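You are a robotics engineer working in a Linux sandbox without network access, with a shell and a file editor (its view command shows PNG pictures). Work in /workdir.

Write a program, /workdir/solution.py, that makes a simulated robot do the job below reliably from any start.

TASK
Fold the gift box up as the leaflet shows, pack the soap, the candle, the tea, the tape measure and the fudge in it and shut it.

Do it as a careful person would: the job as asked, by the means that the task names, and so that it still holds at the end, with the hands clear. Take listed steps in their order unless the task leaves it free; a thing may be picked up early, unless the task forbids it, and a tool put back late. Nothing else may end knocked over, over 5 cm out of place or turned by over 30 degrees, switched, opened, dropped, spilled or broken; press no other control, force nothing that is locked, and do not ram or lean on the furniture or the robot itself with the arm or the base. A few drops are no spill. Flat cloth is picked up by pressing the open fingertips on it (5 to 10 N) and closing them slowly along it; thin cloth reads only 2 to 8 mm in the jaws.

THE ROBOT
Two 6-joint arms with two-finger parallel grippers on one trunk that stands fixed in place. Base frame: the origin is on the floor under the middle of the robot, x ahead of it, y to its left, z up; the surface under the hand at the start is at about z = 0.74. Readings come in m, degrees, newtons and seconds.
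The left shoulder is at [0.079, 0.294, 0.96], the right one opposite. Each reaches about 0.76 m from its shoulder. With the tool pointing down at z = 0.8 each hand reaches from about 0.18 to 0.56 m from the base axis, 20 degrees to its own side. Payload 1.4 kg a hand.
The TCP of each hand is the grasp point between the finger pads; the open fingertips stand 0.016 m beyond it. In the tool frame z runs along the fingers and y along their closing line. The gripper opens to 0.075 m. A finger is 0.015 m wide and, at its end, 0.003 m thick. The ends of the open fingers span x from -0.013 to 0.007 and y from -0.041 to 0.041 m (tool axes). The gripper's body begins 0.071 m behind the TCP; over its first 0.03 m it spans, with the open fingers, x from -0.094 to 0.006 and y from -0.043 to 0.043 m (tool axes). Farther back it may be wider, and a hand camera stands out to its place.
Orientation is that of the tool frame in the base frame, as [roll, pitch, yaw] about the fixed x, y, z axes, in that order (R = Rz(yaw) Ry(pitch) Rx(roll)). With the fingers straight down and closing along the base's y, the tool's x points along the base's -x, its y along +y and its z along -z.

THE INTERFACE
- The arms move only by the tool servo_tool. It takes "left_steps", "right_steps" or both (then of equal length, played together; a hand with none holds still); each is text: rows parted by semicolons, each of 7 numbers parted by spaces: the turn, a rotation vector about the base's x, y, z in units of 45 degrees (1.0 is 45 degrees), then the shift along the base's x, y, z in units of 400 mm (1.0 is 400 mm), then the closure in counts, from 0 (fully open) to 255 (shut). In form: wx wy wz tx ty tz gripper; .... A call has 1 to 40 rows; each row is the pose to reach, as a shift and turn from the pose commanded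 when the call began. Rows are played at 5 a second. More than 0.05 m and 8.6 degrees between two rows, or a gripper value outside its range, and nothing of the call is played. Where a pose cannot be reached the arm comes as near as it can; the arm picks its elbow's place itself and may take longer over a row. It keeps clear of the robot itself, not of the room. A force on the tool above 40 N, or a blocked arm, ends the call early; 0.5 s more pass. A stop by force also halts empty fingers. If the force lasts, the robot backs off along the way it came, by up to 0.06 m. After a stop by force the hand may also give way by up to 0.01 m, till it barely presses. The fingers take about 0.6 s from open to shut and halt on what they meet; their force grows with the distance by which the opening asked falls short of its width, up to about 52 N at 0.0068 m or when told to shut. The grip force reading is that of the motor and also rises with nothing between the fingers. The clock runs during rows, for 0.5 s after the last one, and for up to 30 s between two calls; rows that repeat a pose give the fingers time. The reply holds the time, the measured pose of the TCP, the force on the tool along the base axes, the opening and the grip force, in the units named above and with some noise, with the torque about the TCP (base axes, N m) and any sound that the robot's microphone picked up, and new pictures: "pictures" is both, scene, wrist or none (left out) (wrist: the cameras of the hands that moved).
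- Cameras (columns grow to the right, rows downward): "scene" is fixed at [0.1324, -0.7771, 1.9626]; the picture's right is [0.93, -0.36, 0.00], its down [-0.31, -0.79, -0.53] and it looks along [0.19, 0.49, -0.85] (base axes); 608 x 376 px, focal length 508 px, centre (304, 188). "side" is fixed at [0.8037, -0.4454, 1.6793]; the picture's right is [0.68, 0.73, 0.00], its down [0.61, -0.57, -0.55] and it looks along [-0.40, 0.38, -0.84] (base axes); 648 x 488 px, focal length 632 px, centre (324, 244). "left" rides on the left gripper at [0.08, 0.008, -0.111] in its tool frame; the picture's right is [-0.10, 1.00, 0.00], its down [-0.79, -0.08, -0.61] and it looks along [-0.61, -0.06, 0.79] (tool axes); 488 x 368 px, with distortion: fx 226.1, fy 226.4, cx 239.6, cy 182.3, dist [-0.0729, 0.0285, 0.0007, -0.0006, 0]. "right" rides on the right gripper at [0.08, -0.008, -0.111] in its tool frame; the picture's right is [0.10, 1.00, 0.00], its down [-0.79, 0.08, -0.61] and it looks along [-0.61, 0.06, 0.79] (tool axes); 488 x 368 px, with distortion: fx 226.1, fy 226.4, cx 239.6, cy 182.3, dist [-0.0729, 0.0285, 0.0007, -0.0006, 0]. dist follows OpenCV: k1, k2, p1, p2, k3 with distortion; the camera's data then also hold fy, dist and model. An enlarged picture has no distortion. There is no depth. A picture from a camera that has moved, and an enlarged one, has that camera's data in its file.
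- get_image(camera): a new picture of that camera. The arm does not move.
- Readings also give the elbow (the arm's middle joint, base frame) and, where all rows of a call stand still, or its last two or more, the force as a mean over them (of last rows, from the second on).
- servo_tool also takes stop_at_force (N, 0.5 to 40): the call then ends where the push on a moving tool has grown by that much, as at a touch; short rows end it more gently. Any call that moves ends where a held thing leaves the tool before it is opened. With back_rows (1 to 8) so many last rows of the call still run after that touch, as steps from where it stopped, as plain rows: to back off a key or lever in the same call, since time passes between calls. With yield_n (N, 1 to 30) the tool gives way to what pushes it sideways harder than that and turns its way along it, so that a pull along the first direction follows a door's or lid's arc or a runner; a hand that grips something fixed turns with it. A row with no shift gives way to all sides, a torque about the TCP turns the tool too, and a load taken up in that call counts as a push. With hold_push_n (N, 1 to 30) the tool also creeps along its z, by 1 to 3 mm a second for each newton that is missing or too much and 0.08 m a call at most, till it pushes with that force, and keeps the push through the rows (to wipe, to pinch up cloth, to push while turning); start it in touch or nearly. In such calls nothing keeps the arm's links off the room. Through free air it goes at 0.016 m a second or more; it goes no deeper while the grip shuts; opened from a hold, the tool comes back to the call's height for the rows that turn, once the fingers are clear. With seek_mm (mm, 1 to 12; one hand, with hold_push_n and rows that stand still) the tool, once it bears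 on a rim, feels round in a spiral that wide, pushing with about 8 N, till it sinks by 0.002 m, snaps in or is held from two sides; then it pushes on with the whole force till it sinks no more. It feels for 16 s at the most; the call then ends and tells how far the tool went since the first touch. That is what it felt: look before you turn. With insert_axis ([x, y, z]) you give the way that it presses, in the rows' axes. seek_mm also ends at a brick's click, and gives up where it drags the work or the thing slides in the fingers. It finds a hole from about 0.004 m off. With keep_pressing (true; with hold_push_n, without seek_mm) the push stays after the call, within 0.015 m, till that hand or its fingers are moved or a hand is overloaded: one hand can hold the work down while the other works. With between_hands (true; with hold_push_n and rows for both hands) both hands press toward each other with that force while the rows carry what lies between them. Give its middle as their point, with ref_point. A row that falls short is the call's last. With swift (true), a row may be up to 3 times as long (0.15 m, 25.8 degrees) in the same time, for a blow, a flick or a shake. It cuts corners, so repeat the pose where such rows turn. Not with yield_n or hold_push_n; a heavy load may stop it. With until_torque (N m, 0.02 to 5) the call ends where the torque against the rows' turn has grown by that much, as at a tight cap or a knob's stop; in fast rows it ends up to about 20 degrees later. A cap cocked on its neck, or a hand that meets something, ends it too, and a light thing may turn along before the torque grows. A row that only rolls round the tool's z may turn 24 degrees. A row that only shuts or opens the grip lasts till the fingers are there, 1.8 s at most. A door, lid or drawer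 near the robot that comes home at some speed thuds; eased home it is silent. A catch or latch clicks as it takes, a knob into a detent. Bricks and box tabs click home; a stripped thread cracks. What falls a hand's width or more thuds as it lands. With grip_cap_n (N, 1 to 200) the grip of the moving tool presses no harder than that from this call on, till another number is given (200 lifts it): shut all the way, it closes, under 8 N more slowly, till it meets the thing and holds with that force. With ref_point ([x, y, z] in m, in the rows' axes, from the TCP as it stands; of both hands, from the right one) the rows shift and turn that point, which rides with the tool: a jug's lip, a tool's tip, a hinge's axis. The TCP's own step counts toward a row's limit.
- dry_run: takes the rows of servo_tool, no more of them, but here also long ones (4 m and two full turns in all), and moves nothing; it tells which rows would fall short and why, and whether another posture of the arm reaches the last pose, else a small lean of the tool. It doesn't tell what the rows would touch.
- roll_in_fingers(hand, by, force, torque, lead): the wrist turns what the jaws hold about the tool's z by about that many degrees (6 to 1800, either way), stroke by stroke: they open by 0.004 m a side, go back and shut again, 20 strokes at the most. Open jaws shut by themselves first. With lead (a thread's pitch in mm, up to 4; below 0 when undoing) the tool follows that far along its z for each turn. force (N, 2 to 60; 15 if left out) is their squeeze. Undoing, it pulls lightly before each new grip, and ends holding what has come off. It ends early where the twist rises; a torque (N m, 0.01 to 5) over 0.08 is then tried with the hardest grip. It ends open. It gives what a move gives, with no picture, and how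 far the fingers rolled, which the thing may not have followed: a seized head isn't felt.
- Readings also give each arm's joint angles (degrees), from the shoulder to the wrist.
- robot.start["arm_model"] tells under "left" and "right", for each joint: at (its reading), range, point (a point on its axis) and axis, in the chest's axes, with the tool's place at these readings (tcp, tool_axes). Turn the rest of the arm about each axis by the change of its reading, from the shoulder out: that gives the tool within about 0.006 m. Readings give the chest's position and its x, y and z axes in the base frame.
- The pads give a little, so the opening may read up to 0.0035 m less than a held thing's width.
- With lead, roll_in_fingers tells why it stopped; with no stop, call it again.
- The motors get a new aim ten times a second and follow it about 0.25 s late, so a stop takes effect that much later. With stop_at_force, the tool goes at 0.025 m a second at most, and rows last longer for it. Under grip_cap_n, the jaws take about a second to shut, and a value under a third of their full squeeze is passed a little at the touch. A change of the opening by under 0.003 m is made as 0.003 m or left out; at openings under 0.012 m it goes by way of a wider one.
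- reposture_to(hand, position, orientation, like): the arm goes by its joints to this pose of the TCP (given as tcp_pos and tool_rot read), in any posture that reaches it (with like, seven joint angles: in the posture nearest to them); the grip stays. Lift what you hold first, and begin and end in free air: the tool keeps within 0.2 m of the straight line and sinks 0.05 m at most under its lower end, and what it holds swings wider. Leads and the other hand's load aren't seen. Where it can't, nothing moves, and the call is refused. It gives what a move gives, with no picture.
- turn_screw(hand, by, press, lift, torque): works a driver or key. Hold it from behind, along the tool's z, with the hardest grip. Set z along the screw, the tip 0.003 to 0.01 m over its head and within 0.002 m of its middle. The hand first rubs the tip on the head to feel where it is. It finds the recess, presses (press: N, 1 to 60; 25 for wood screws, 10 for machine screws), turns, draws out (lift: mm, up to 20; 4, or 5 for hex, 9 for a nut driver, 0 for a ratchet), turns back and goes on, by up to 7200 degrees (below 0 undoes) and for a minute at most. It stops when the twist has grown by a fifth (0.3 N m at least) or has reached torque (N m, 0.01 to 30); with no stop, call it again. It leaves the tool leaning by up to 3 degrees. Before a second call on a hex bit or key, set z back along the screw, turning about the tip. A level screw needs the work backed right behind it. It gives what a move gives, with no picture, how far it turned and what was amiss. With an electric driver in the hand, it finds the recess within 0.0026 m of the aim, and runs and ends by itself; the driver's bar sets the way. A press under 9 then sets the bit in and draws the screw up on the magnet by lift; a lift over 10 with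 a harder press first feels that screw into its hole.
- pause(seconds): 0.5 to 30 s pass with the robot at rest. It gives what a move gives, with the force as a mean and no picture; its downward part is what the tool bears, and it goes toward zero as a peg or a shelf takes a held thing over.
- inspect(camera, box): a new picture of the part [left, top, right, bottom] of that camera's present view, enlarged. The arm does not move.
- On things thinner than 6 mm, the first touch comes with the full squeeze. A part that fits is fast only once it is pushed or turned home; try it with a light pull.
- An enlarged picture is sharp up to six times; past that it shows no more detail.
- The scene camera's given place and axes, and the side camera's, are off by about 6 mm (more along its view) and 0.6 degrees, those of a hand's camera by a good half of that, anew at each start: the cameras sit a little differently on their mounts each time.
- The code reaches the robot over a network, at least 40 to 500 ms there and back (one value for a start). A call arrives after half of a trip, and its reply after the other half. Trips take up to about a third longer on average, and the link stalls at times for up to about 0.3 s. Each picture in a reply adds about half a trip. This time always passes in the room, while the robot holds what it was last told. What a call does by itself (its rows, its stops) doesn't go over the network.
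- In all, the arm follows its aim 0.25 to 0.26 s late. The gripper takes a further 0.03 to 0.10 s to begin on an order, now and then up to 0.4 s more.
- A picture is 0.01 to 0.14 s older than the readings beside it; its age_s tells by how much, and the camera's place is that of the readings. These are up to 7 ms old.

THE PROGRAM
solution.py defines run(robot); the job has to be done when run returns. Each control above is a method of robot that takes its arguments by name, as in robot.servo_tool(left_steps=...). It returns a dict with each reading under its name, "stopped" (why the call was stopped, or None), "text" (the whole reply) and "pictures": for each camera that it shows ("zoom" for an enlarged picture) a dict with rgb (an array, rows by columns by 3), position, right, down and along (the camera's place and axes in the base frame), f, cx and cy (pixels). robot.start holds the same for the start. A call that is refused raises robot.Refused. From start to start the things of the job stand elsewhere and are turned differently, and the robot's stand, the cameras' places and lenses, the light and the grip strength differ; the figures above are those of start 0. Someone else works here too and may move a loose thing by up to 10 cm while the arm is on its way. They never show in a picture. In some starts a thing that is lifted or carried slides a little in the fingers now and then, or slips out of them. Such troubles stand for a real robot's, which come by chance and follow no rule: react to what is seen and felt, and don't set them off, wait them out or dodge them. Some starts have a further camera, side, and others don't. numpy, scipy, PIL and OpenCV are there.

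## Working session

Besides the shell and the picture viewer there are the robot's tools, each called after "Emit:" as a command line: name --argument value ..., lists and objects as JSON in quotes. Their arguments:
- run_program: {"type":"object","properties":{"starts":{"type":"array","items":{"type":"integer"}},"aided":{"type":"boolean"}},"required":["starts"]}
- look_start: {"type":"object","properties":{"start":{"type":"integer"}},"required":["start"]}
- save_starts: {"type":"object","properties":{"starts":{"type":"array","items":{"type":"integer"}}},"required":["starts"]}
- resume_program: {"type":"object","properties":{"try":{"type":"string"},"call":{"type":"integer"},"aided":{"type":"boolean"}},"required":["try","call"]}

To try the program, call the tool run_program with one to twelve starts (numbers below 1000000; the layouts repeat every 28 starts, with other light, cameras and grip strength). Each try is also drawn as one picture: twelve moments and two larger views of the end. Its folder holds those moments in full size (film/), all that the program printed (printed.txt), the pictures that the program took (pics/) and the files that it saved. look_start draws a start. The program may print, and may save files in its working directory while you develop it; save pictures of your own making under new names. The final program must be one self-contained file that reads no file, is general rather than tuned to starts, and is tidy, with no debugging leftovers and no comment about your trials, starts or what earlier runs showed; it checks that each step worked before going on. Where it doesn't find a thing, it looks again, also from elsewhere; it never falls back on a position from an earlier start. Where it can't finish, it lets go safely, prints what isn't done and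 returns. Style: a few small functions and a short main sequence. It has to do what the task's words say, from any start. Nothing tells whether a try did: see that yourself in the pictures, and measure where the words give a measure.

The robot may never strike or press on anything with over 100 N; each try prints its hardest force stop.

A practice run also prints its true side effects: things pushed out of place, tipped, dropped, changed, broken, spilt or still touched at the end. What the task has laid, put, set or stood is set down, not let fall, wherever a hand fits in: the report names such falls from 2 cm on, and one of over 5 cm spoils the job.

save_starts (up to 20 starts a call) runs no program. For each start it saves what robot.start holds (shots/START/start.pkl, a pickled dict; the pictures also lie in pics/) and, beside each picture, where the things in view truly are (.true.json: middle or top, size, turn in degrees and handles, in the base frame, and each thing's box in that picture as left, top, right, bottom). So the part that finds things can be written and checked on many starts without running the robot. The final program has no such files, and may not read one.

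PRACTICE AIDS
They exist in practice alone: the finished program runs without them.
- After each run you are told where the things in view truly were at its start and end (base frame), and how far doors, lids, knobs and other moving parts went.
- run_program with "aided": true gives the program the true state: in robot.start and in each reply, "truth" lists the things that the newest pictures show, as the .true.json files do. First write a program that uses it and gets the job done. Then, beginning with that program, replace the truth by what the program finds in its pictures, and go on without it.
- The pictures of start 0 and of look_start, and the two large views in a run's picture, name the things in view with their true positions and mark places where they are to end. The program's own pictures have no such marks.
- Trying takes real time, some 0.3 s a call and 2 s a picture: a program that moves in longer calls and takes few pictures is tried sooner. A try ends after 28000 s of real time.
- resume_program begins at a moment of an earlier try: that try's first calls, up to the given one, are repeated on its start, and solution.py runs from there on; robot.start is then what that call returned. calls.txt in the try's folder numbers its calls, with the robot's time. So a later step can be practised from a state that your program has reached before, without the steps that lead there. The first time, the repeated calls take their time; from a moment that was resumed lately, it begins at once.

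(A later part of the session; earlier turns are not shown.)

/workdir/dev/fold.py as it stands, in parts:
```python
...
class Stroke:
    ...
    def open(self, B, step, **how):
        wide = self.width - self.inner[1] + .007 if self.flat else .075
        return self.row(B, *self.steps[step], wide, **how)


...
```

```bash
cd /workdir; cat dev/box.py dev/things.py dev/plan.py
```

```text
# ---------------------------------------------------------------- the box


def mirrored(points):
    return [(-x, y) for x, y in points[::-1]]


def both(*points):
    return list(points) + mirrored(points)


# The flat blank in mm, x to the box's right and y toward the lid: parent, hinge, outward heading, outline.
PANELS = {
    'base': (None, (0, 0), 90, both((86.5, -91.7), (86.5, 91.6))),
    'FW': ('base', (0, -91.7), -90, both((88, -140.5), (88, -91.7))),
    'WT': ('FW', (0, -140.5), -90, both((85, -147.4), (87, -140.5))),
    'IW': ('WT', (0, -147.4), -90, both((32, -196), (33, -199), (64, -199), (65, -196), (81, -196), (84.5, -147.4))),
    'BW': ('base', (0, 91.6), 90, both((88, 91.6), (88, 140.7))),
    'LID': ('BW', (0, 140.7), 90, both((82, 140.7), (82, 313.6))),
    'LF': ('LID', (0, 313.6), 90, both((78, 313.6), (66, 354))),
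    'RS': ('base', (86.5, 0), 0, [(86.5, -90), (135.6, -90), (135.6, 90), (86.5, 90)]),
    'RFE': ('RS', (112, -88), -90, [(90, -150), (124, -150), (134, -130), (134, -88), (90, -88)]),
    'RBE': ('RS', (112, 88), 90, [(90, 88), (134, 88), (134, 125), (124, 146), (90, 146)]),
    'RLW': ('LID', (82, 242), 0, [(82, 147), (96, 152), (110, 168), (122, 192), (122, 292), (82, 308)]),
}
PANELS.update({'L' + name[1:]: (parent.replace('RS', 'LS'), (-x, y), 180 - way, mirrored(shape))
               for name, (parent, (x, y), way, shape) in PANELS.items() if name[0] == 'R'})
CARD = .003
HINGES = {name: planar(x / 1000, y / 1000, way - 90) @ shift(z=CARD / 2) for name, (_, (x, y), way, _) in PANELS.items()}
SHAPES = {name: apply(inv(HINGES[name]), vec(*np.transpose(p[3]) / 1000, CARD / 2)) for name, p in PANELS.items()}
WIDTH = dict({name: shape[:, 1].max() for name, shape in SHAPES.items()}, IW=.0486)
BALANCE = (0, .062, 0)
CREASE = .29


def folded(angles):
    """Each panel's frame in the box's: on its crease, x along that, y out along the panel, z to its inside."""
    out = {'base': HINGES['base']}
    for name, (parent, *_) in list(PANELS.items())[1:]:
        out[name] = out[parent] @ inv(HINGES[parent]) @ HINGES[name] @ spin('x', angles[name])
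    return out


def rim(angles, step=.02, without=()):
    """Points along the edges of all panels."""
    return np.vstack([apply(T, np.linspace(a, b, 1 + int(norm(b - a) / step), endpoint=False))
                      for name, T in folded(angles).items() if name not in without
                      for a, b in zip(SHAPES[name], np.roll(SHAPES[name], -1, 0))])


# ---------------------------------------------------------------- the things to pack


class Thing:
    def __init__(self, length, width, alike=180, squeeze=12):
        self.length, self.width, self.alike, self.squeeze = length, width, alike, squeeze
        self.radius = np.hypot(length, width) / 2


THINGS = {'soap': Thing(.07, .045), 'tea': Thing(.066, .048), 'candle': Thing(.054, .054, 15),
          'tape measure': Thing(.05, .048, 90), 'fudge': Thing(.072, .036, squeeze=6)}


# ---------------------------------------------------------------- what is in the way

BOARD = np.array([[-.2, -.46, .83], [.187, .46, .9]])
SAFE = .085
TUCKED = np.radians([0, 0, 5, -35, 0, 0])


def hand_blocks(width):
    """The hand behind its fingertips, as blocks in their frame."""
    half = width / 2
    return np.array([[(-.055, -half - .02, -.086), (.006, half + .02, -.06)],
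                     [(-.095, -max(.043, half + .03), -.116), (.006, max(.043, half + .03), -.086)],
                     [(-.076, -.031, -.215), (-.014, .031, -.116)],
                     [(.06, -.024, -.155), (.108, .024, -.115)]])


def hand_points(width):
    return np.array([corner for block in hand_blocks(width) for corner in itertools.product(*block.T)])


def outside(P, block):
    return norm(np.maximum(np.maximum(block[0] - P, P - block[1]), 0))


def arm_points(arm, q, width, as_read=False):
    """Balls that stand for the hand and the arm up to its elbow: centres and radii."""
    F = frames(arm.hand, q) if as_read else [arm.stand @ T for T in frames(arm.hand, q + arm.offset)]
    hand = apply(F[5] @ FLANGE @ TIP, np.vstack([hand_points(width), [(0, width / 2, -.01), (0, -width / 2, -.01)]]))
    links = [apply(F[4], [(0, 0, 0), (.05, 0, 0), (0, 0, .074)]), apply(F[2], [(.18, 0, .06), (.1, 0, .06), (0, 0, 0)])]
    return np.concatenate([hand] + links, -2), np.r_[np.zeros(hand.shape[-2]), .04, .038, .05, .045, .045, .05]


def off_leaflet(job, P):
    u, v, z = np.moveaxis(apply(inv(job.leaflet), P), -1, 0)
    return np.maximum(abs(u) - job.leaflet_half, .3 * z - v)


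def off_things(job, P):
    """How far points lie from the things on the table, where they are low enough to meet them."""
    gap = np.ones(P.shape[:-1])
    for name, T in job.things.items():
        gap = np.minimum(gap, norm(P[..., :2] - T[:2, 3]) - THINGS[name].radius)
    return np.where(P[..., 2] < .035, gap, 1)


def room(job, hand, q, width):
    """How far the arm keeps from the robot's board and the leaflet; below 0 too where it meets the table or a thing."""
    P, r = arm_points(job.arms[hand], q, width)
    gap = (off_leaflet(job, P) - .015 - r).min(-1)
    near = (P[..., 0] - r).min(-1) < BOARD[1, 0] + .05
    gap[near] = np.minimum(gap[near], (outside(arm_points(job.arms[hand], q[near], width, True)[0], BOARD) - r).min(-1))
    gap[gap <= 0] = -1
    return np.where(((P[..., 2] - r).min(-1) < .002) | (off_things(job, P[..., :-8, :]).min(-1) < 0), -1, gap)


def between_arms(job, q):
    (A, ra), (B, rb) = (arm_points(job.arms[hand], q[hand], job.arms[hand].width) for hand in SIDE)
    return (norm(A[..., :, None, :] - B[..., None, :, :]) - ra[:, None] - rb).min((-1, -2))


def ease(job, hand, T, width=.03, force=0):
    """How freely the arm takes these poses and presses down there: the degrees left to its joints, or 2 mm of room for each."""
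    q = job.arms[hand].solve(T)
    score = leeway(q)
    able = score > 0
    score[able] = np.minimum(score[able], room(job, hand, q[able], width) / .002 + 4)
    if force:
        J = jacobian(hand, q[able])[:, :3]
        give = -force * J[:, 2] / STIFFNESS
        lag = norm((J @ give[..., None])[..., 0])
        score[able] = np.minimum(score[able], np.minimum(leeway(q[able] + give) + 2, (.105 - lag) / .002))
    return score


def clear_of_box(T, width, points):
    P = apply(inv(T), points)
    return min(outside(P, block).min() for block in hand_blocks(width))


def travel(job, hand, T, width=None, height=SAFE):
    """Go by the joints to a pose in free air, high over the table on the way and tucked in if need be."""
    arm = job.arms[hand]
    start, end = arm.solve(arm.goal), arm.solve(T)
    width = arm.width if width is None else width
    routes = []
    for via in ([], [np.r_[(start[0] + end[0]) / 2, TUCKED[1:]]], [np.r_[start[0], TUCKED[1:]], np.r_[end[0], TUCKED[1:]]]):
        stops = [start] + via + [end]
        Q = np.vstack([start] + [np.linspace(a, b, 2 + int(abs(b - a).max() / .1))[1:] for a, b in zip(stops, stops[1:])])
        for _ in range(12):
            P, r = arm_points(arm, Q, .075)
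            Q[(P[..., 2] - r).min(-1) < height, 1] -= .025
        other = job.arms[OTHER[hand]]
        gap = np.minimum(room(job, hand, Q, .075), between_arms(job, {hand: Q, other.hand: other.q}) - .02)
        routes.append((min(gap.min(), gap[0], gap[-1], .03) - min(gap[0], gap[-1], .03) - .002 * len(via), Q))
    Q = max(routes, key=lambda route: route[0])[1]
    arm.trim = FREE
    job.play(hand, [(P, width, FREE) for P in arm.place(Q)] + [(T, width, FREE)])


def rest(job, hand):
    arm = job.arms[hand]
    if arm.push.any():
        unpin(job, hand)
    T = arm.place(np.r_[SIDE[hand] * np.radians(60), TUCKED[1:]])
    if apart(T, arm.goal)[0] > .01:
        travel(job, hand, T)


def upright(hand, p, yaw=None, lean=0., most=35):
    """Fingers down on points p, leaning back toward the shoulder as far as the reach asks for."""
    d = p[..., :2] - SHOULDER[hand][:2]
    way = np.degrees(np.arctan2(d[..., 1], d[..., 0]))
    lean = np.clip((norm(d) - .43 + .5 * p[..., 2]) * 250, lean, most)
    return pose(p) @ spin('z', way) @ spin('y', -lean) @ spin('z', 0 if yaw is None else yaw - way) @ DOWN


# ---------------------------------------------------------------- where to have the box for a step


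class Way:
    """One way to do a step: a hand, its key poses for any box poses, and the box's points that need the table under them."""

    def __init__(self, hand, poses, width=.03, cost=0., rests=(BALANCE,), force=0, **how):
        self.hand, self.width, self.cost, self.rests, self.force = hand, width, cost, rests, force
        self.poses = poses if callable(poses) else lambda B: B[..., None, :, :] @ poses
        self.__dict__.update(how)

    def score(self, job, B):
        score = np.full(len(B), 20.)
        able = apply(B, self.rests)[..., 0].min(-1) > job.edge + .025
        for k, T in enumerate(np.moveaxis(self.poses(B), 1, 0)):
            score[able] = np.minimum(score[able], ease(job, self.hand, T[able], self.width, self.force * (k == 0)))
            able &= score > 0
        return np.where(able, score - self.cost, -99)


def best(job, ways):
    scores = [way.score(job, job.box[None])[0] for way in ways]
    return ways[np.argmax(scores)], max(scores)


def on_the_way(A, B, n=8):
    """Box poses from A to each of B, turning about the box's balance point."""
    t = np.linspace(0, 1, n + 1)
    a, b = apply(A, BALANCE), apply(B, BALANCE)[..., None, :]
    p = a + t[:, None] * (b - a)
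    return planar(p[..., 0], p[..., 1], heading(A) + t * wrap(heading(B) - heading(A))[..., None]) @ shift(y=-BALANCE[1])


def lies_well(job, B):
    P = apply(B, rim(job.angles, .06))
    return ((apply(B, BALANCE)[..., 0] > job.edge + .045) & (off_leaflet(job, P).min(-1) > .03)
            & (off_things(job, P * (1, 1, 0)).min(-1) > .015) & (P[..., 0].min(-1) > .08) & (abs(P[..., 1]).max(-1) < job.half_table))


def find_spot(job, steps):
    """The box pose near the present one that suits all these steps best, and how well."""
    x, y, turn = np.meshgrid(job.edge + np.arange(.05, .33, .02), np.arange(-.3, .31, .025), job.square + np.arange(-80, 81, 10))
    B = planar(x.ravel(), y.ravel(), turn.ravel()) @ shift(y=-BALANCE[1])
    B = B[lies_well(job, B)]
    score = np.full(len(B), 12.)
    for ways in steps:
        score = np.minimum(score, np.max([way.score(job, B) for way in ways], 0))
        B, score = B[score > 0], score[score > 0]
        if not len(B):
            return job.box, -99
    far = norm(apply(B, BALANCE) - apply(job.box, BALANCE)) + abs(wrap(heading(B) - heading(job.box))) * .003
    k = np.argmax(score - 20 * far - 50 * ~lies_well(job, on_the_way(job.box, B)[:, 3:]).all(-1))
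    return B[k], score[k]
```

```bash
cd /workdir; cat dev/slide.py dev/fold.py
```

```text
# ---------------------------------------------------------------- sliding the box about

PRESS_POINTS = ([('base', x, y) for x in (-.04, 0, .04) for y in (-.045, 0, .045)]
                + [('LID', x, y) for x in (-.04, 0, .04) for y in (.03, .085, .13)]
                + [(name, x, .025) for name in ('FW', 'IW', 'LF') for x in (-.045, .045)])


def press_points(job):
    """Points of the box that lie flat on the table, in its frame."""
    frames = folded(job.angles)
    return np.array([apply(frames[name], (x, y, CARD / 2)) for name, x, y in PRESS_POINTS if frames[name][2, 2] > .998])


def plan_drag(job, path):
    """A point for each hand to press on, and how many poses of the path they can lead the box through."""
    points = press_points(job)
    P = apply(path, points)
    raised = rim(job.angles)
    raised = raised[raised[:, 2] > .012]
    able, q = {}, {}
    for hand, arm in job.arms.items():
        T = upright(hand, P, most=40)
        q[hand] = arm.solve(T)
        able[hand] = np.minimum(ease(job, hand, T, 0, 15), ease(job, hand, shift(z=.06) @ T, 0)) - 99 * (P[..., 0] < job.edge + .02)
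        if len(raised):
            able[hand] -= 99 * np.array([[clear_of_box(tip, 0, apply(B, raised)) < .008 for tip in tips] for B, tips in zip(path, T)])
    gap = between_arms(job, {'left': q['left'][:, :, None], 'right': q['right'][:, None]})
    score = np.minimum(np.minimum(able['left'][:, :, None], able['right'][:, None]), (gap - .03) / .003)
    span = norm(points[:, None] - points)
    score = np.minimum.accumulate(score - 99 * (span < .15))
    n = (score > 1).sum(0)
    i, j = np.unravel_index(np.argmax(10 * n + .5 * np.where(score > 1, score, 10).min(0).clip(0, 10) + 12 * span.clip(0, .3)), n.shape)
    return {'left': points[i], 'right': points[j]}, n[i, j]


def drag(job, tracks, force=16):
    """Press shut fingertips on something flat and lead them along their tracks: they grip it better than the table does."""
    poses = {hand: upright(hand, P, most=40) for hand, P in tracks.items()}
    for hand in sorted(poses, key=lambda hand: apart(job.arms[hand].goal, poses[hand][0])[0]):
        travel(job, hand, shift(z=.07) @ poses[hand][0], 0)
        job.move(hand, shift(z=.008) @ poses[hand][0], step=.02)
    paths = {}
    for hand, T in poses.items():
        way = np.gradient(tracks[hand], axis=0)
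        pulls = np.c_[.47 * force * way / (norm(way)[:, None] + .0005), 0 * way]
        paths[hand] = ([(T[0], 0, down(force) * part) for part in (0, 0, .3, .6, 1, 1)]
                       + [(P, 0, down(force) + pull) for P, pull in zip(T, pulls)] + [(T[-1], 0, down(force) + pulls[-1])] * 2
                       + [(T[-1], 0, down(force) * part) for part in (1, .6, .3, 0)]
                       + [(shift(z=z) @ T[-1], 0, FREE) for z in (.01, .03, .05, .07)])
    job.play_together(paths)


def slide_box(job, spot):
    """Slide the box toward the spot with both hands, as far as one hold goes."""
    path = on_the_way(job.box, spot, 10)
    points, n = plan_drag(job, path)
    note(job, 'drag %d/11 by %s' % (n, points))
    if n < 2:
        raise Trouble('no hold to slide the box by')
    for hand in SIDE:
        rest(job, hand)
    far = max(norm(apply(path[n - 1], p) - apply(path[0], p)) for p in points.values())
    path = on_the_way(job.box, path[n - 1], 3 + int(far / .008))
    job.box = path[-1]
    drag(job, {hand: apply(path, p) for hand, p in points.items()})
    look_at_box(job, 'left')


def arrange(job, steps, later=()):
    """Have the box where these steps can be done, if possible the later ones too, and return the way for each."""
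    spot = None
    for _ in range(7):
        ways, scores = zip(*(best(job, ways) for ways in steps()))
        if min(scores) > (5 if spot is None else 2):
            return ways
        if spot is None:
            spot, score = find_spot(job, steps() + list(later))
            if score < 7:
                spot, score = find_spot(job, steps())
            note(job, 'spot %s %.0f score %.1f (here %.1f)' % (spot[:2, 3].round(3), heading(spot), score, min(scores)))
            if score < min(scores) + 2 and min(scores) > 0:
                return ways
            if score < 0:
                break
        slide_box(job, spot)
    raise Trouble('found no place for the box that suits the next step')


# ---------------------------------------------------------------- folding a panel up between the fingers

STANDS = {'RS': 90, 'LS': 90, 'RLW': 95, 'LLW': 95, 'LF': 98, 'IW': 96}


def sprung_back(angle):
    return .645 * (angle - 12)


def unit(degrees):
    return np.array([0, np.cos(np.radians(degrees)), np.sin(np.radians(degrees))])


def tilt(job, name):
    return job.angles[name] + job.angles['WT'] * (name == 'IW')


class Stroke:
    """One fingertip holds the card down inside a crease, while the other finger brings the panel up and over.

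    The panel's edge cannot slide on the pad until it stands steeply to the closing line, so at first the
    hand rolls with it. A flat panel thus rises only a little; the next stroke gets farther round it."""

    def __init__(self, job, name, along, flip, slant, most):
        self.crease = folded({**job.angles, name: 0, 'WT': job.angles['WT'] * (name != 'IW')})[name] @ shift(along)
        self.turn = spin('z', 90 - 90 * flip) @ spin('y', -slant)
        self.start, self.width = tilt(job, name), WIDTH[name]
        self.flat = self.start < 7
        inside = .012 if self.flat else min(self.width + .003, .068 - self.width * unit(self.start)[1])
        self.inner = np.array([0, -inside, CARD / 2])
        self.steps = []
        grip = 0 if self.flat else (self.edge(self.start) - self.inner)[2]
        for angle in np.linspace(self.start, STANDS[name] / .645 + 12, 36):
            span = self.edge(angle) - self.inner
            rolling = np.degrees(np.arctan2(span[2], span[1]) - np.arcsin(min(1, grip / norm(span))))
            if (rolling > most + 1 and angle - most < 58) or (angle - 90 > most and inside * unit(most)[2] < .019):
                break
            self.steps.append((angle, min(most, max(rolling, angle - 85))))
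        self.whole = len(self.steps) == 36

    def edge(self, angle):
        return self.width * unit(angle) + CARD / 2 * unit(angle - 90)

    def touch(self, angle, lean):
        """Where the outer finger meets the panel."""
        beyond = (self.edge(angle) - self.inner) @ unit(lean + 90) / (unit(angle) @ unit(lean + 90))
        return self.edge(angle) - unit(angle) * (beyond if angle - 90 > lean else 0)

    def row(self, B, angle, lean, opening=None, share=0, force=23):
        """The fingertips' pose, the opening and the push; the outer tip may take a share of that."""
        H, outer = B @ self.crease, self.touch(angle, lean)
        opening = opening or (outer - self.inner) @ unit(lean)
        T = H @ pose(self.inner + opening / 2 * unit(lean) + (0, 0, .003 * unit(lean)[2])) @ spin('x', 180 + lean) @ self.turn
        bend = min(1, (angle - self.start) / 12)
        lift = CREASE / norm(outer) * bend * unit(angle + 90) - (0, 0, share)
        forces = (outer, lift), (self.inner, (0, -2 * bend, -force) - lift)
        return T, opening, wrench(T, *((apply(H, p), H[:3, :3] @ f) for p, f in forces))

    def open(self, B, step, **how):
        wide = self.width - self.inner[1] + .007 if self.flat else .075
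        return self.row(B, *self.steps[step], wide, **how)


def strokes(job, name):
    ways, card = [], rim(job.angles, without=[name])
    span = {'RS': .06, 'LS': .06, 'IW': 0}.get(name, .03)
    for along, flip, slant, most in itertools.product(np.arange(-span, span + .001, .03), (1, -1), (-12, 0, 12), (38, 30)):
        stroke = Stroke(job, name, along, flip, slant, most)
        first, last = stroke.open(np.eye(4), 0)[0], stroke.open(np.eye(4), -1)[0]
        keys = np.array([first, stroke.row(np.eye(4), *stroke.steps[-1])[0], shift(z=.06) @ first, last @ shift(z=-.04)])
        if min(clear_of_box(T, .07, card) for T in keys) > .005:
            cost = abs(along) * 30 + abs(slant) * .2 + (38 - most) * .5
            rests = apply(stroke.crease, [stroke.inner, (0, stroke.width * stroke.flat, 0)])
            ways += [Way(hand, keys, .07, cost, rests, 22, stroke=stroke) for hand in SIDE]
    return ways


def back_off(job, hand, width, by=.05):
    """Let off any push, open the jaws so far and draw them back."""
    arm = job.arms[hand]
    easing = [(arm.goal, width, arm.push * part) for part in (.5, .2, 0)]
    job.play(hand, easing + job.line(hand, arm.goal @ shift(z=-by), step=.015, width=width), grip_cap_n=200)


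def make_stroke(job, name, way):
    hand, stroke, B = way.hand, way.stroke, job.box
    T, wide, push = stroke.open(B, 0, share=8 * stroke.flat)
    rest(job, OTHER[hand])
    travel(job, hand, shift(z=.06) @ T, wide, height=.05)
    job.move(hand, shift(z=.009) @ T, step=.012)
    job.settle(hand)
    job.move(hand, T, step=.003, hold=1)
    job.press(hand, push)
    note(job, 'pressed %s inside %.0f to %.0f lean %.0f' % (name, -1000 * stroke.inner[1], *stroke.steps[-1]))
    rows = [stroke.row(B, *step) for step in stroke.steps]
    try:
        if stroke.whole:
            job.play(hand, [stroke.row(B, *stroke.steps[0], (wide + rows[0][1]) / 2)] + [(T, width - .0015, push) for T, width, push in rows + rows[-1:]], pictures='wrist')
        else:
            job.press(hand, stroke.open(B, 0, share=3 * stroke.flat)[2], 2)
            job.grip(hand, 0, 6, grip_cap_n=18 if stroke.flat else 14)
            note(job, 'pinched')
            if job.opening(hand) < rows[0][1] - .016:
                raise Trouble('the finger missed the edge')
            job.play(hand, [(T, 0, push) for T, _, push in rows[1:]], pictures='wrist')
        note(job, 'top'); closeup(job, hand, 110)
        job.wait(2)
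        job.angles[name] = sprung_back(stroke.steps[-1][0]) - job.angles['WT'] * (name == 'IW')
        job.play(hand, [stroke.row(B, *stroke.steps[-1], width, force=8) for width in np.linspace(job.opening(hand), wide, 5)[1:]], grip_cap_n=200)
    except Trouble as e:
        log(e)
    back_off(job, hand, wide, .04)
    look_at_box(job, hand)


def fold_up(job, name):
    for _ in range(9):
        if tilt(job, name) > STANDS[name] - 4:
            return
        way, = arrange(job, lambda: [strokes(job, name)])
        make_stroke(job, name, way)
    raise Trouble('the %s does not stay up' % name)
```

```bash
cd /workdir; cat dev/tray.py dev/pack.py dev/job.py dev/dbg.py dev/aid.py tmp/e.py show.sh; ls runs | tail -5; ls start0/pics
```

```text
# ---------------------------------------------------------------- ears and front wall: one hand works, one holds the box down


def pins(hand, places):
    def way(x, y):
        poses = lambda B: upright(hand, apply(B, [(x, y, CARD), (x, y, .07)]), None, 4, 14)
        return Way(hand, poses, .06, abs(x) * 40, [(x, y, 0)], 20)
    return [way(x, y) for x, y in places]


def pin(job, ways, work, poses, force):
    """Hold the box down with open fingertips, as far from the working hand as need be."""
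    q = job.arms[work].solve(poses)

    def worth(way):
        T = way.poses(job.box)[0]
        gap = between_arms(job, {work: q, way.hand: job.arms[way.hand].solve(T)}).min()
        return min(way.score(job, job.box[None])[0], 12) - 400 * max(0, .05 - gap) - 30 * norm(T[:2, 3] - poses[0, :2, 3]), gap
    way = max(ways, key=worth)
    T, above = way.poses(job.box)
    note(job, 'pin at %s: %s' % (way.rests, np.round(worth(way), 3)))
    travel(job, way.hand, above, .06)
    job.move(way.hand, shift(z=.01) @ T, step=.02)
    job.move(way.hand, T, step=.004)
    job.press(way.hand, down(force))


def unpin(job, hand):
    job.press(hand, FREE, 3)
    job.move(hand, shift(z=.065) @ job.arms[hand].goal, step=.02)


FINGER = np.array([(x, y * side, -back) for back, xs, y in ((0, (-.0055, .006), .0025), (.022, (-.0245, .006), .0062)) for x in xs for side in (1, -1)])


def ear_push(job, name, hand, turn, B, angles):
    """Poses in which the shut fingertips touch an ear's outside at these angles, and the ear's frames."""
    E = B[..., None, :, :] @ np.array([folded({**job.angles, name: angle})[name] for angle in angles])
    p = apply(E, (0, .042, -CARD / 2))
    p[..., 2] = .027
    T = upright(hand, p, heading(B)[..., None] + turn)
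    T[..., :3, 3] -= E[..., :3, 2] * (FINGER @ np.swapaxes(T[..., :3, :3], -1, -2) @ E[..., :3, 2:3]).max(-2)
    return T, E


def ear_steps(job, name):
    hand = job.front if name[1] == 'F' else OTHER[job.front]
    start = job.angles[name] - 22

    def way(turn):
        def poses(B):
            T = ear_push(job, name, hand, turn, B, (start, 45, 100, 160))[0]
            return np.concatenate([shift(z=.045) @ T[..., :1, :, :], T], -3)
        return Way(hand, poses, 0, turn=turn)
    places = itertools.product((-.03, 0, .03), (.06, .116, .17, .21) if name[1] == 'F' else (-.06, -.116, -.17))
    return [[way(turn) for turn in (-135, -90, -45, 45, 90, 135)], pins(OTHER[hand], places)]


def fold_ear(job, name, also=None):
    for _ in range(3):
        if job.angles[name] > 86:
            return
        way = arrange(job, lambda: ear_steps(job, name) + (ear_steps(job, also)[:1] if also else []))[0]
        hand, arm = way.hand, job.arms[way.hand]
        angles = np.r_[job.angles[name] - 22, np.arange(job.angles[name] - 12, 155, 6), 160]
        T, E = ear_push(job, name, hand, way.turn, job.box, angles)
        if not job.arms[OTHER[hand]].push.any():
            rest(job, hand)
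            pin(job, ear_steps(job, name)[1], hand, T, 20)
        travel(job, hand, shift(z=.045) @ T[0], 0)
        job.move(hand, T[0], step=.015)
        job.play(hand, [(P, 0, np.r_[2 * n * (angle > job.angles[name]), 0, 0, 0]) for P, n, angle in zip(T, E[:, :3, 2], angles)])
        job.wait(7)
        note(job, 'over ' + name)
        back = T[angles > 78][::-2]
        job.move(hand, *back, shift(z=.045) @ back[-1], step=.02)
        job.angles[name] = 94
        look_at_box(job, hand)
    raise Trouble('the ear %s does not stay in' % name)


def fold_ears(job):
    for first, second in (('RFE', 'LFE'), ('RBE', 'LBE')):
        fold_ear(job, first, second)
        fold_ear(job, second)
        for hand, arm in job.arms.items():
            if arm.push.any():
                unpin(job, hand)


# ---------------------------------------------------------------- moving the things

LOW_HOLD = .007


def grips(name, slants, skews=(0,), shifts=(0,)):
    """Fingertip poses in a thing's frame, across its narrow side, and how much each is worth less."""
    turn, slant, skew, back = (a.ravel() for a in np.meshgrid(np.arange(0, 360, THINGS[name].alike), slants, skews, shifts))
    G = spin('z', turn) @ shift(-back, 0, LOW_HOLD + abs(slant) * 1e-4) @ spin('z', skew) @ spin('y', -slant) @ DOWN
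    return G, abs(slant) * .1 + abs(skew) * .2 + back * 200


def free_of_others(job, name, T, width):
    """Whether the fingers, open so wide, miss the other things."""
    P = apply(T, [(x, y * (width / 2 + .004), 0) for x in (-.015, .006) for y in (1, -1)])
    free = np.ones(T.shape[:-2], bool)
    for other, place in job.things.items():
        if other != name:
            free &= (abs(apply(inv(place), P)[..., :2]) > np.array([THINGS[other].length, THINGS[other].width]) / 2 + .002).any(-1).all(-1)
    return free


def plan_carry(job, name, places, worth, G, cost):
    """The best hand, grip and place to take a thing to, with its score."""
    found = []
    for hand in SIDE:
        T = job.things[name] @ G
        pick = np.minimum(ease(job, hand, T, .075), ease(job, hand, T @ shift(z=-.05), .075)) - 10 * ~free_of_others(job, name, T, .07)
        for k in np.flatnonzero(pick > 1):
            put = np.minimum(ease(job, hand, places @ G[k], .06), ease(job, hand, shift(z=.06) @ places @ G[k], .06))
            score = np.where(put > 3, np.minimum(np.minimum(put, pick[k]), 12) - cost[k] + worth, -99)
            found.append((score.max(), hand, G[k], places[score.argmax()]))
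    return max(found, key=lambda f: f[0], default=(-99, None, None, None))


def pick_up(job, name, hand, G):
    T = job.things[name] @ G
    job.move(hand, T @ shift(z=-.045), step=.02, width=.075)
    job.move(hand, T, step=.01, hold=1)
    job.grip(hand, 0, 7, grip_cap_n=THINGS[name].squeeze)
    note(job, 'picked ' + name)
    return job.opening(hand) > THINGS[name].width - .008


def parking(job, name):
    """Places at the table's ends, and what each is worth."""
    x, y, turn = (a.ravel() for a in np.meshgrid(job.edge + np.arange(.065, .34, .015), [.5, .53, .56], np.arange(-60, 300, 30)))
    y = y * np.sign(job.things[name][1, 3])
    P = planar(x, y, turn)
    free = off_leaflet(job, P[:, :3, 3]) > .1
    for other, place in job.things.items():
        if other != name and abs(place[1, 3]) > .4:
            free &= norm(P[:, :2, 3] - place[:2, 3]) > .095
    way = np.degrees(np.arctan2(abs(y) - .3, x - .06)) * np.sign(y)
    return P[free], (40 * (abs(y) - .53) - 30 * (x - job.edge) - .05 * abs(wrap(turn - way, 180)))[free]


def park(job, name):
    score, hand, G, place = plan_carry(job, name, *parking(job, name), *grips(name, (-10, 0, 10, 20, 30, 40, 48), (-25, 0, 25), (0, .012)))
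    if score < -50:
        raise Trouble('the %s is out of reach' % name)
    rest(job, OTHER[hand])
    travel(job, hand, job.things[name] @ G @ shift(z=-.08), .075)
    if pick_up(job, name, hand, G):
        job.move(hand, shift(z=.03) @ job.arms[hand].goal, step=.015)
        travel(job, hand, shift(z=.03) @ place @ G, height=.04)
        job.move(hand, shift(z=-.001) @ place @ G, step=.008, hold=1)
        job.things[name] = place
    job.grip(hand, .075, 3, grip_cap_n=200)
    job.move(hand, job.arms[hand].goal @ shift(z=-.06), step=.02)
    look_at_box(job, hand)


def clear_table(job):
    for _ in range(10):
        near = [name for name, T in job.things.items() if abs(T[1, 3]) < .485]
        if not near:
            return
        park(job, max(near, key=lambda name: abs(job.things[name][1, 3])))


class Job(Rig):
    """The robot, and what it knows of the table and all that is on it."""

    def __init__(self, robot):
        super().__init__(robot)
        self.angles = dict.fromkeys(PANELS, 0.)
        self.things = {}


import pickle, base64, time
np.set_printoptions(precision=4, suppress=True, linewidth=170)
_LOG = open('out.txt', 'w')
_N = [0]
def log(*a):
    print(*a, file=_LOG, flush=True)
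def box_pose(truth):
    b = [t for t in truth if t['name'] == 'gift box']
    return planar(*b[0]['centre'][:2], b[0]['yaw']) if b else None
def short(n):
    return ''.join(w[0] for w in n.split()).upper() if n not in ('lid',) else 'LID'
def true_angles(r):
    return {short(t['name'][9:]): round(t['now'], 1) for t in r.get('truth', []) if 'now' in t}
def cal8(g):
    x = np.array([0.01322, 0.00102, -0.00486, 0.0014, -0.02191, 0.00088, -0.01167, 0.00363, 0.00643, 0.0281, 0.00969, -0.00982, -0.00143, -0.00138, -0.01006, -0.0001, 0.00406, 0.00419, -0.01617, 0.00846, 0.00167, 0.05641, 0.02362, 0.02681, -0.0016, -0.00121, 0.00245, -0.00284, 0.00526, 0.0042])
    for h, k in (('left', 6), ('right', 18)):
        a = g.arms[h]
        a.stand = pose((0, 0, .22)) @ twist(x[:6]) @ pose((0, 0, -.96)); a.offset = x[k:k + 6]; a.goal = a.tip()
I_ = lambda v: ','.join('%.0f' % x for x in v)
def note(g, tag=''):
    B = g.box; t = box_pose(g.now.get('truth', []))
    b = '' if t is None else 'box ' + I_(np.r_[(inv(B) @ t)[:2, 3] * 1000, heading(inv(B) @ t)])
    log('[%d %.0fs]' % (_N[0], g.now['time_s']), tag, ' '.join('%s=%.0f' % kv for kv in sorted(true_angles(g.now).items()) if abs(kv[1]) > 1), '|', b,
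        *['| %s %s d %s F %s w %.1f f %.0f' % (h[0], I_((inv(B) @ a.tip())[:3, 3] * 1000), I_(B[:3, :3].T @ (a.tip() - a.goal)[:3, 3] * 1000), I_(B[:3, :3].T @ g.now[h + '_wrist_force']),
          g.now[h + '_grip_width'] * 1000, g.now[h + '_grasp_force']) for h, a in g.arms.items() if a.goal[2, 3] < .11])
_SH = []
def closeup(g, h, w=60, c=(240, 160)):
    z = g.robot.inspect(camera=h, box=[c[0] - w, c[1] - w * 3 // 4, c[0] + w, c[1] + w * 3 // 4])
    add_shot(z['pictures']['zoom']['rgb'][::-1, ::-1])
def fixed_view(g, cam='side', at=(0, 0, .02), w=70):
    p = g.robot.start['pictures'].get(cam) or g.robot.get_image(camera=cam)['pictures'][cam]
    X = np.array([p['right'], p['down'], p['along']]) @ (apply(g.box, at) + (0, 0, .74) - p['position'])
    c = (p['cx'] + p['f'] * X[0] / X[2], p['cy'] + p['f'] * X[1] / X[2])
    z = g.robot.inspect(camera=cam, box=[int(v) for v in (c[0] - w, c[1] - w * 3 // 4, c[0] + w, c[1] + w * 3 // 4)])
    add_shot(z['pictures']['zoom']['rgb']); return z
def add_shot(im, n=4):
    im = cv2.resize(np.ascontiguousarray(im), (400, 300), interpolation=cv2.INTER_AREA)
    im = (255 * (im / 255.) ** .7).astype(np.uint8).copy()
    cv2.putText(im, str(len(_SH)), (4, 16), 0, .6, (255, 255, 0), 2)
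    _SH.append(im); S = _SH + [0 * im] * (-len(_SH) % n)
    cv2.imwrite('sheet.png', np.vstack([np.hstack(S[i:i + n]) for i in range(0, len(S), n)])[..., ::-1])
class Counted:
    def __init__(self, robot):
        self.robot, self.start, self.Refused = robot, robot.start, robot.Refused
    def __getattr__(self, name):
        def call(**k):
            _N[0] += 1
            r = getattr(self.robot, name)(**k)
            for l in r.get('text', '').split('\n'):
                if not l.startswith(('time_s', 'left_', 'right_', 'chest', 'left joints', 'right joints', 'truth', 'stops so far')) and l.strip() and name in ('servo_tool', 'pause'): log('  NOTE', _N[0], l[:200])
            return r
        return call
def checkpoint(g, name):
    d = {k: v for k, v in g.__dict__.items() if k not in ('robot', 'now', 'arms', 'pics')}
    pickle.dump((_N[0], d, {h: a.__dict__ for h, a in g.arms.items()}), open('cp_%s.pkl' % name, 'wb'))
    log('CHECKPOINT', name, _N[0])
def restore(g, blob):
    _N[0], d, arms = pickle.loads(base64.b64decode(blob))
    g.__dict__.update(d)
    for h, a in arms.items(): g.arms[h].__dict__.update(a)
def stages(robot, steps):
    r = Counted(robot)
    if RESUME and 'left_joint angles' not in r.start: r.start = r.pause(seconds=.5); extra = 1
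    else: extra = 0
    g = Job(r)
    if RESUME:
        restore(g, RESUME[1]); _N[0] += extra; steps = steps[[n for n, _ in steps].index(RESUME[0]) + 1:]
    try:
        for name, step in steps:
            step(g); checkpoint(g, name)
    except Trouble as e:
        log('TROUBLE', e); note(g)


def use_truth(job, r):
    B = box_pose(r.get('truth', []))
    if B is not None: job.box = B
    job.angles.update(true_angles(r))
    for t in r.get('truth', []):
        if t['name'] in THINGS: job.things[t['name']] = planar(*t['centre'][:2], t['yaw'])
def look_at_box(job, hand):
    r = job.robot.servo_tool(**{hand + '_steps': '0 0 0 0 0 0 %d' % round(255 * (1 - job.arms[hand].width / .075))}, pictures='both')
    job.take(r); note(job, 'look'); use_truth(job, r)
def aided_start(job):
    cal8(job); use_truth(job, job.robot.start)
    job.edge, job.half_table, job.leaflet, job.leaflet_half = .255, .6, planar(.68, -.12, -95), .22
    job.square = 180 if abs(heading(job.box)) > 90 else 0
    job.front = 'left' if job.square else 'right'
def trial(job, dx, dy, force=16, ff=.47, width=0, ramp=1):
    log('---', dx, dy, force, ff, width, ramp)
    B = job.box
    pts = {'left': np.array([-.04, -.045, .003]), 'right': np.array([-.04, .27, .003])}
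    at = lambda t: {h: upright(h, apply(B @ shift(dx * t, dy * t), p), most=40) for h, p in pts.items()}
    for h, T in at(0).items():
        travel(job, h, shift(z=.03) @ T, width, height=.02); job.move(h, shift(z=.008) @ T, step=.02)
    u = B[:3, :3] @ np.array([dx, dy, 0]) / np.hypot(dx, dy)
    pull = np.r_[ff * force * u, 0, 0, 0]
    def go(rows, tag):
        job.play_together({h: [(at(t)[h], width, down(force) * a + pull * b) for t, a, b in rows] for h in pts}, pictures='wrist'); note(job, tag)
    go([(0, a, 0) for a in (0, 0, .3, .6, 1, 1)], 'pressed')
    go([(t, 1, min(1, (k + 1) / ramp)) for k, t in enumerate(np.linspace(0, .5, 5)[1:])], 'half')
    go([(t, 1, 1) for t in np.linspace(.5, 1, 5)[1:]], 'all')
    go([(1, a, 0) for a in (1, .6, .3, 0)], 'eased')
    job.play_together({h: [(shift(z=z) @ at(1)[h], width, FREE) for z in (.01, .03)] for h in pts}, pictures='wrist'); note(job, 'up')
    use_truth(job, job.now)
def exp(job):
    trial(job, 0, .04); trial(job, 0, -.04); trial(job, -.04, 0); trial(job, .04, 0); trial(job, 0, .04, ff=.3, ramp=4); trial(job, 0, -.04, width=.04)
def run(robot):
    stages(robot, [('start', aided_start), ('clear', clear_table), ('exp', exp)])
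#!/bin/bash
d=$(ls -d /workdir/runs/*${1}* | tail -1); sed 's/array//g; s/ w 0.0 f 4.//g' $d/out.txt | cut -c1-${2:-170}; tail -5 $d/printed.txt; echo $d
036_start8
037_start8
038_start8
039_start8
040_start8
000_left.json
000_left.png
000_right.json
000_right.png
000_scene.json
000_scene.png
000_side.json
000_side.png
```

View /workdir/start0/pics/000_scene.png

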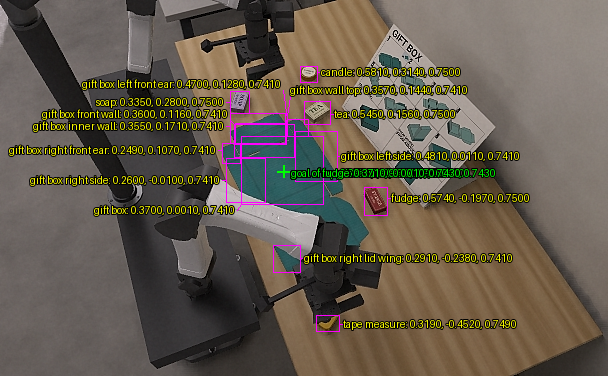

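```bash
cd /workdir; ls pics tmp old | head -80; python3 -c "
import json
t=json.load(open('shots/8/pics/000_scene.true.json'))
for x in t['things']: print({k:v for k,v in x.items() if k!='box'})
"
```

```text
old:
box.py
dbg.py
fake.py
fold_grasp.py
kin.py
model0.py
rig.py
rig0.py

pics:

tmp:
a.png
blk.py
cal.py
cal2.py
cal_005_start36.pkl
cal_005_start8.pkl
dry.py
e.py
e_main.py
e_pinch.py
e_pinch2.py
far.py
fr.py
geo.py
kin0.py
lib.py
map.py
map2.py
ortho.py
ortho2.py
out.txt
scenes0.png
scenes1.png
scenes2.png
st.py
t.py
{'name': 'gift box', 'centre': [0.424, 0.001, 0.741], 'size': [0.173, 0.183, 0.003], 'yaw': -173.0, 'tilt': 0, 'foot_top_z': [0.74, 0.743]}
{'name': 'soap', 'centre': [0.319, 0.248, 0.75], 'size': [0.07, 0.045, 0.02], 'yaw': 177.0, 'tilt': 0, 'foot_top_z': [0.74, 0.76]}
{'name': 'gift box inside', 'top': [0.424, -0.001, 0.743], 'size': [0.146, 0.146], 'yaw': -173.0}
{'name': 'candle', 'centre': [0.412, 0.268, 0.75], 'size': [0.054, 0.054, 0.02], 'yaw': 73.0, 'tilt': 0, 'foot_top_z': [0.74, 0.76]}
{'name': 'tea', 'centre': [0.542, 0.242, 0.75], 'size': [0.066, 0.048, 0.02], 'yaw': -84.0, 'tilt': 0, 'foot_top_z': [0.74, 0.76]}
{'name': 'tape measure', 'centre': [0.35, -0.38, 0.749], 'size': [0.05, 0.048, 0.019], 'yaw': 42.0, 'tilt': 0, 'foot_top_z': [0.74, 0.759]}
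{'name': 'fudge', 'centre': [0.391, -0.501, 0.75], 'size': [0.072, 0.036, 0.02], 'yaw': 57.0, 'tilt': 0, 'foot_top_z': [0.74, 0.76]}
{'name': 'gift box right lid wing', 'centre': [0.353, -0.241, 0.741], 'handles': [[0.341, -0.254, 0.741]], 'moves': 'turns', 'axis': [-0.13, 0.99, 0.0], 'pivot': [0.372, -0.235, 0.741], 'now': 0.0, 'shut_open': [90.0, 0.0]}
{'name': 'gift box right back ear', 'centre': [0.329, -0.128, 0.741], 'handles': [[0.336, -0.148, 0.741]], 'moves': 'turns', 'axis': [-0.99, -0.13, 0.0], 'pivot': [0.324, -0.101, 0.741], 'now': 0.0, 'shut_open': [90.0, 0.0]}
{'name': 'gift box lid', 'centre': [0.453, -0.224, 0.741], 'moves': 'turns', 'axis': [-0.99, -0.13, 0.0], 'pivot': [0.442, -0.138, 0.741], 'now': 0.0, 'shut_open': [90.0, 0.0]}
{'name': 'gift box back wall', 'centre': [0.439, -0.114, 0.741], 'moves': 'turns', 'axis': [-0.99, -0.13, 0.0], 'pivot': [0.436, -0.09, 0.741], 'now': -0.0, 'shut_open': [90.0, 0.0]}
{'name': 'gift box right side', 'centre': [0.313, -0.013, 0.741], 'moves': 'turns', 'axis': [-0.13, 0.99, 0.0], 'pivot': [0.338, -0.01, 0.741], 'now': 0.0, 'shut_open': [90.0, 0.0]}
{'name': 'gift box lid flap', 'centre': [0.467, -0.33, 0.741], 'handles': [[0.469, -0.343, 0.741]], 'moves': 'turns', 'axis': [-0.99, -0.13, 0.0], 'pivot': [0.465, -0.31, 0.741], 'now': 0.0, 'shut_open': [90.0, 0.0]}
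{'name': 'gift box left lid wing', 'centre': [0.554, -0.214, 0.741], 'handles': [[0.569, -0.224, 0.741]], 'moves': 'turns', 'axis': [0.13, -0.99, 0.0], 'pivot': [0.535, -0.214, 0.741], 'now': 0.0, 'shut_open': [90.0, 0.0]}
{'name': 'gift box left back ear', 'centre': [0.549, -0.099, 0.741], 'handles': [[0.542, -0.121, 0.741]], 'moves': 'turns', 'axis': [-0.99, -0.13, 0.0], 'pivot': [0.546, -0.072, 0.741], 'now': 0.0, 'shut_open': [90.0, 0.0]}
{'name': 'gift box left side', 'centre': [0.534, 0.016, 0.741], 'moves': 'turns', 'axis': [0.13, -0.99, 0.0], 'pivot': [0.509, 0.012, 0.741], 'now': 0.0, 'shut_open': [90.0, 0.0]}
```

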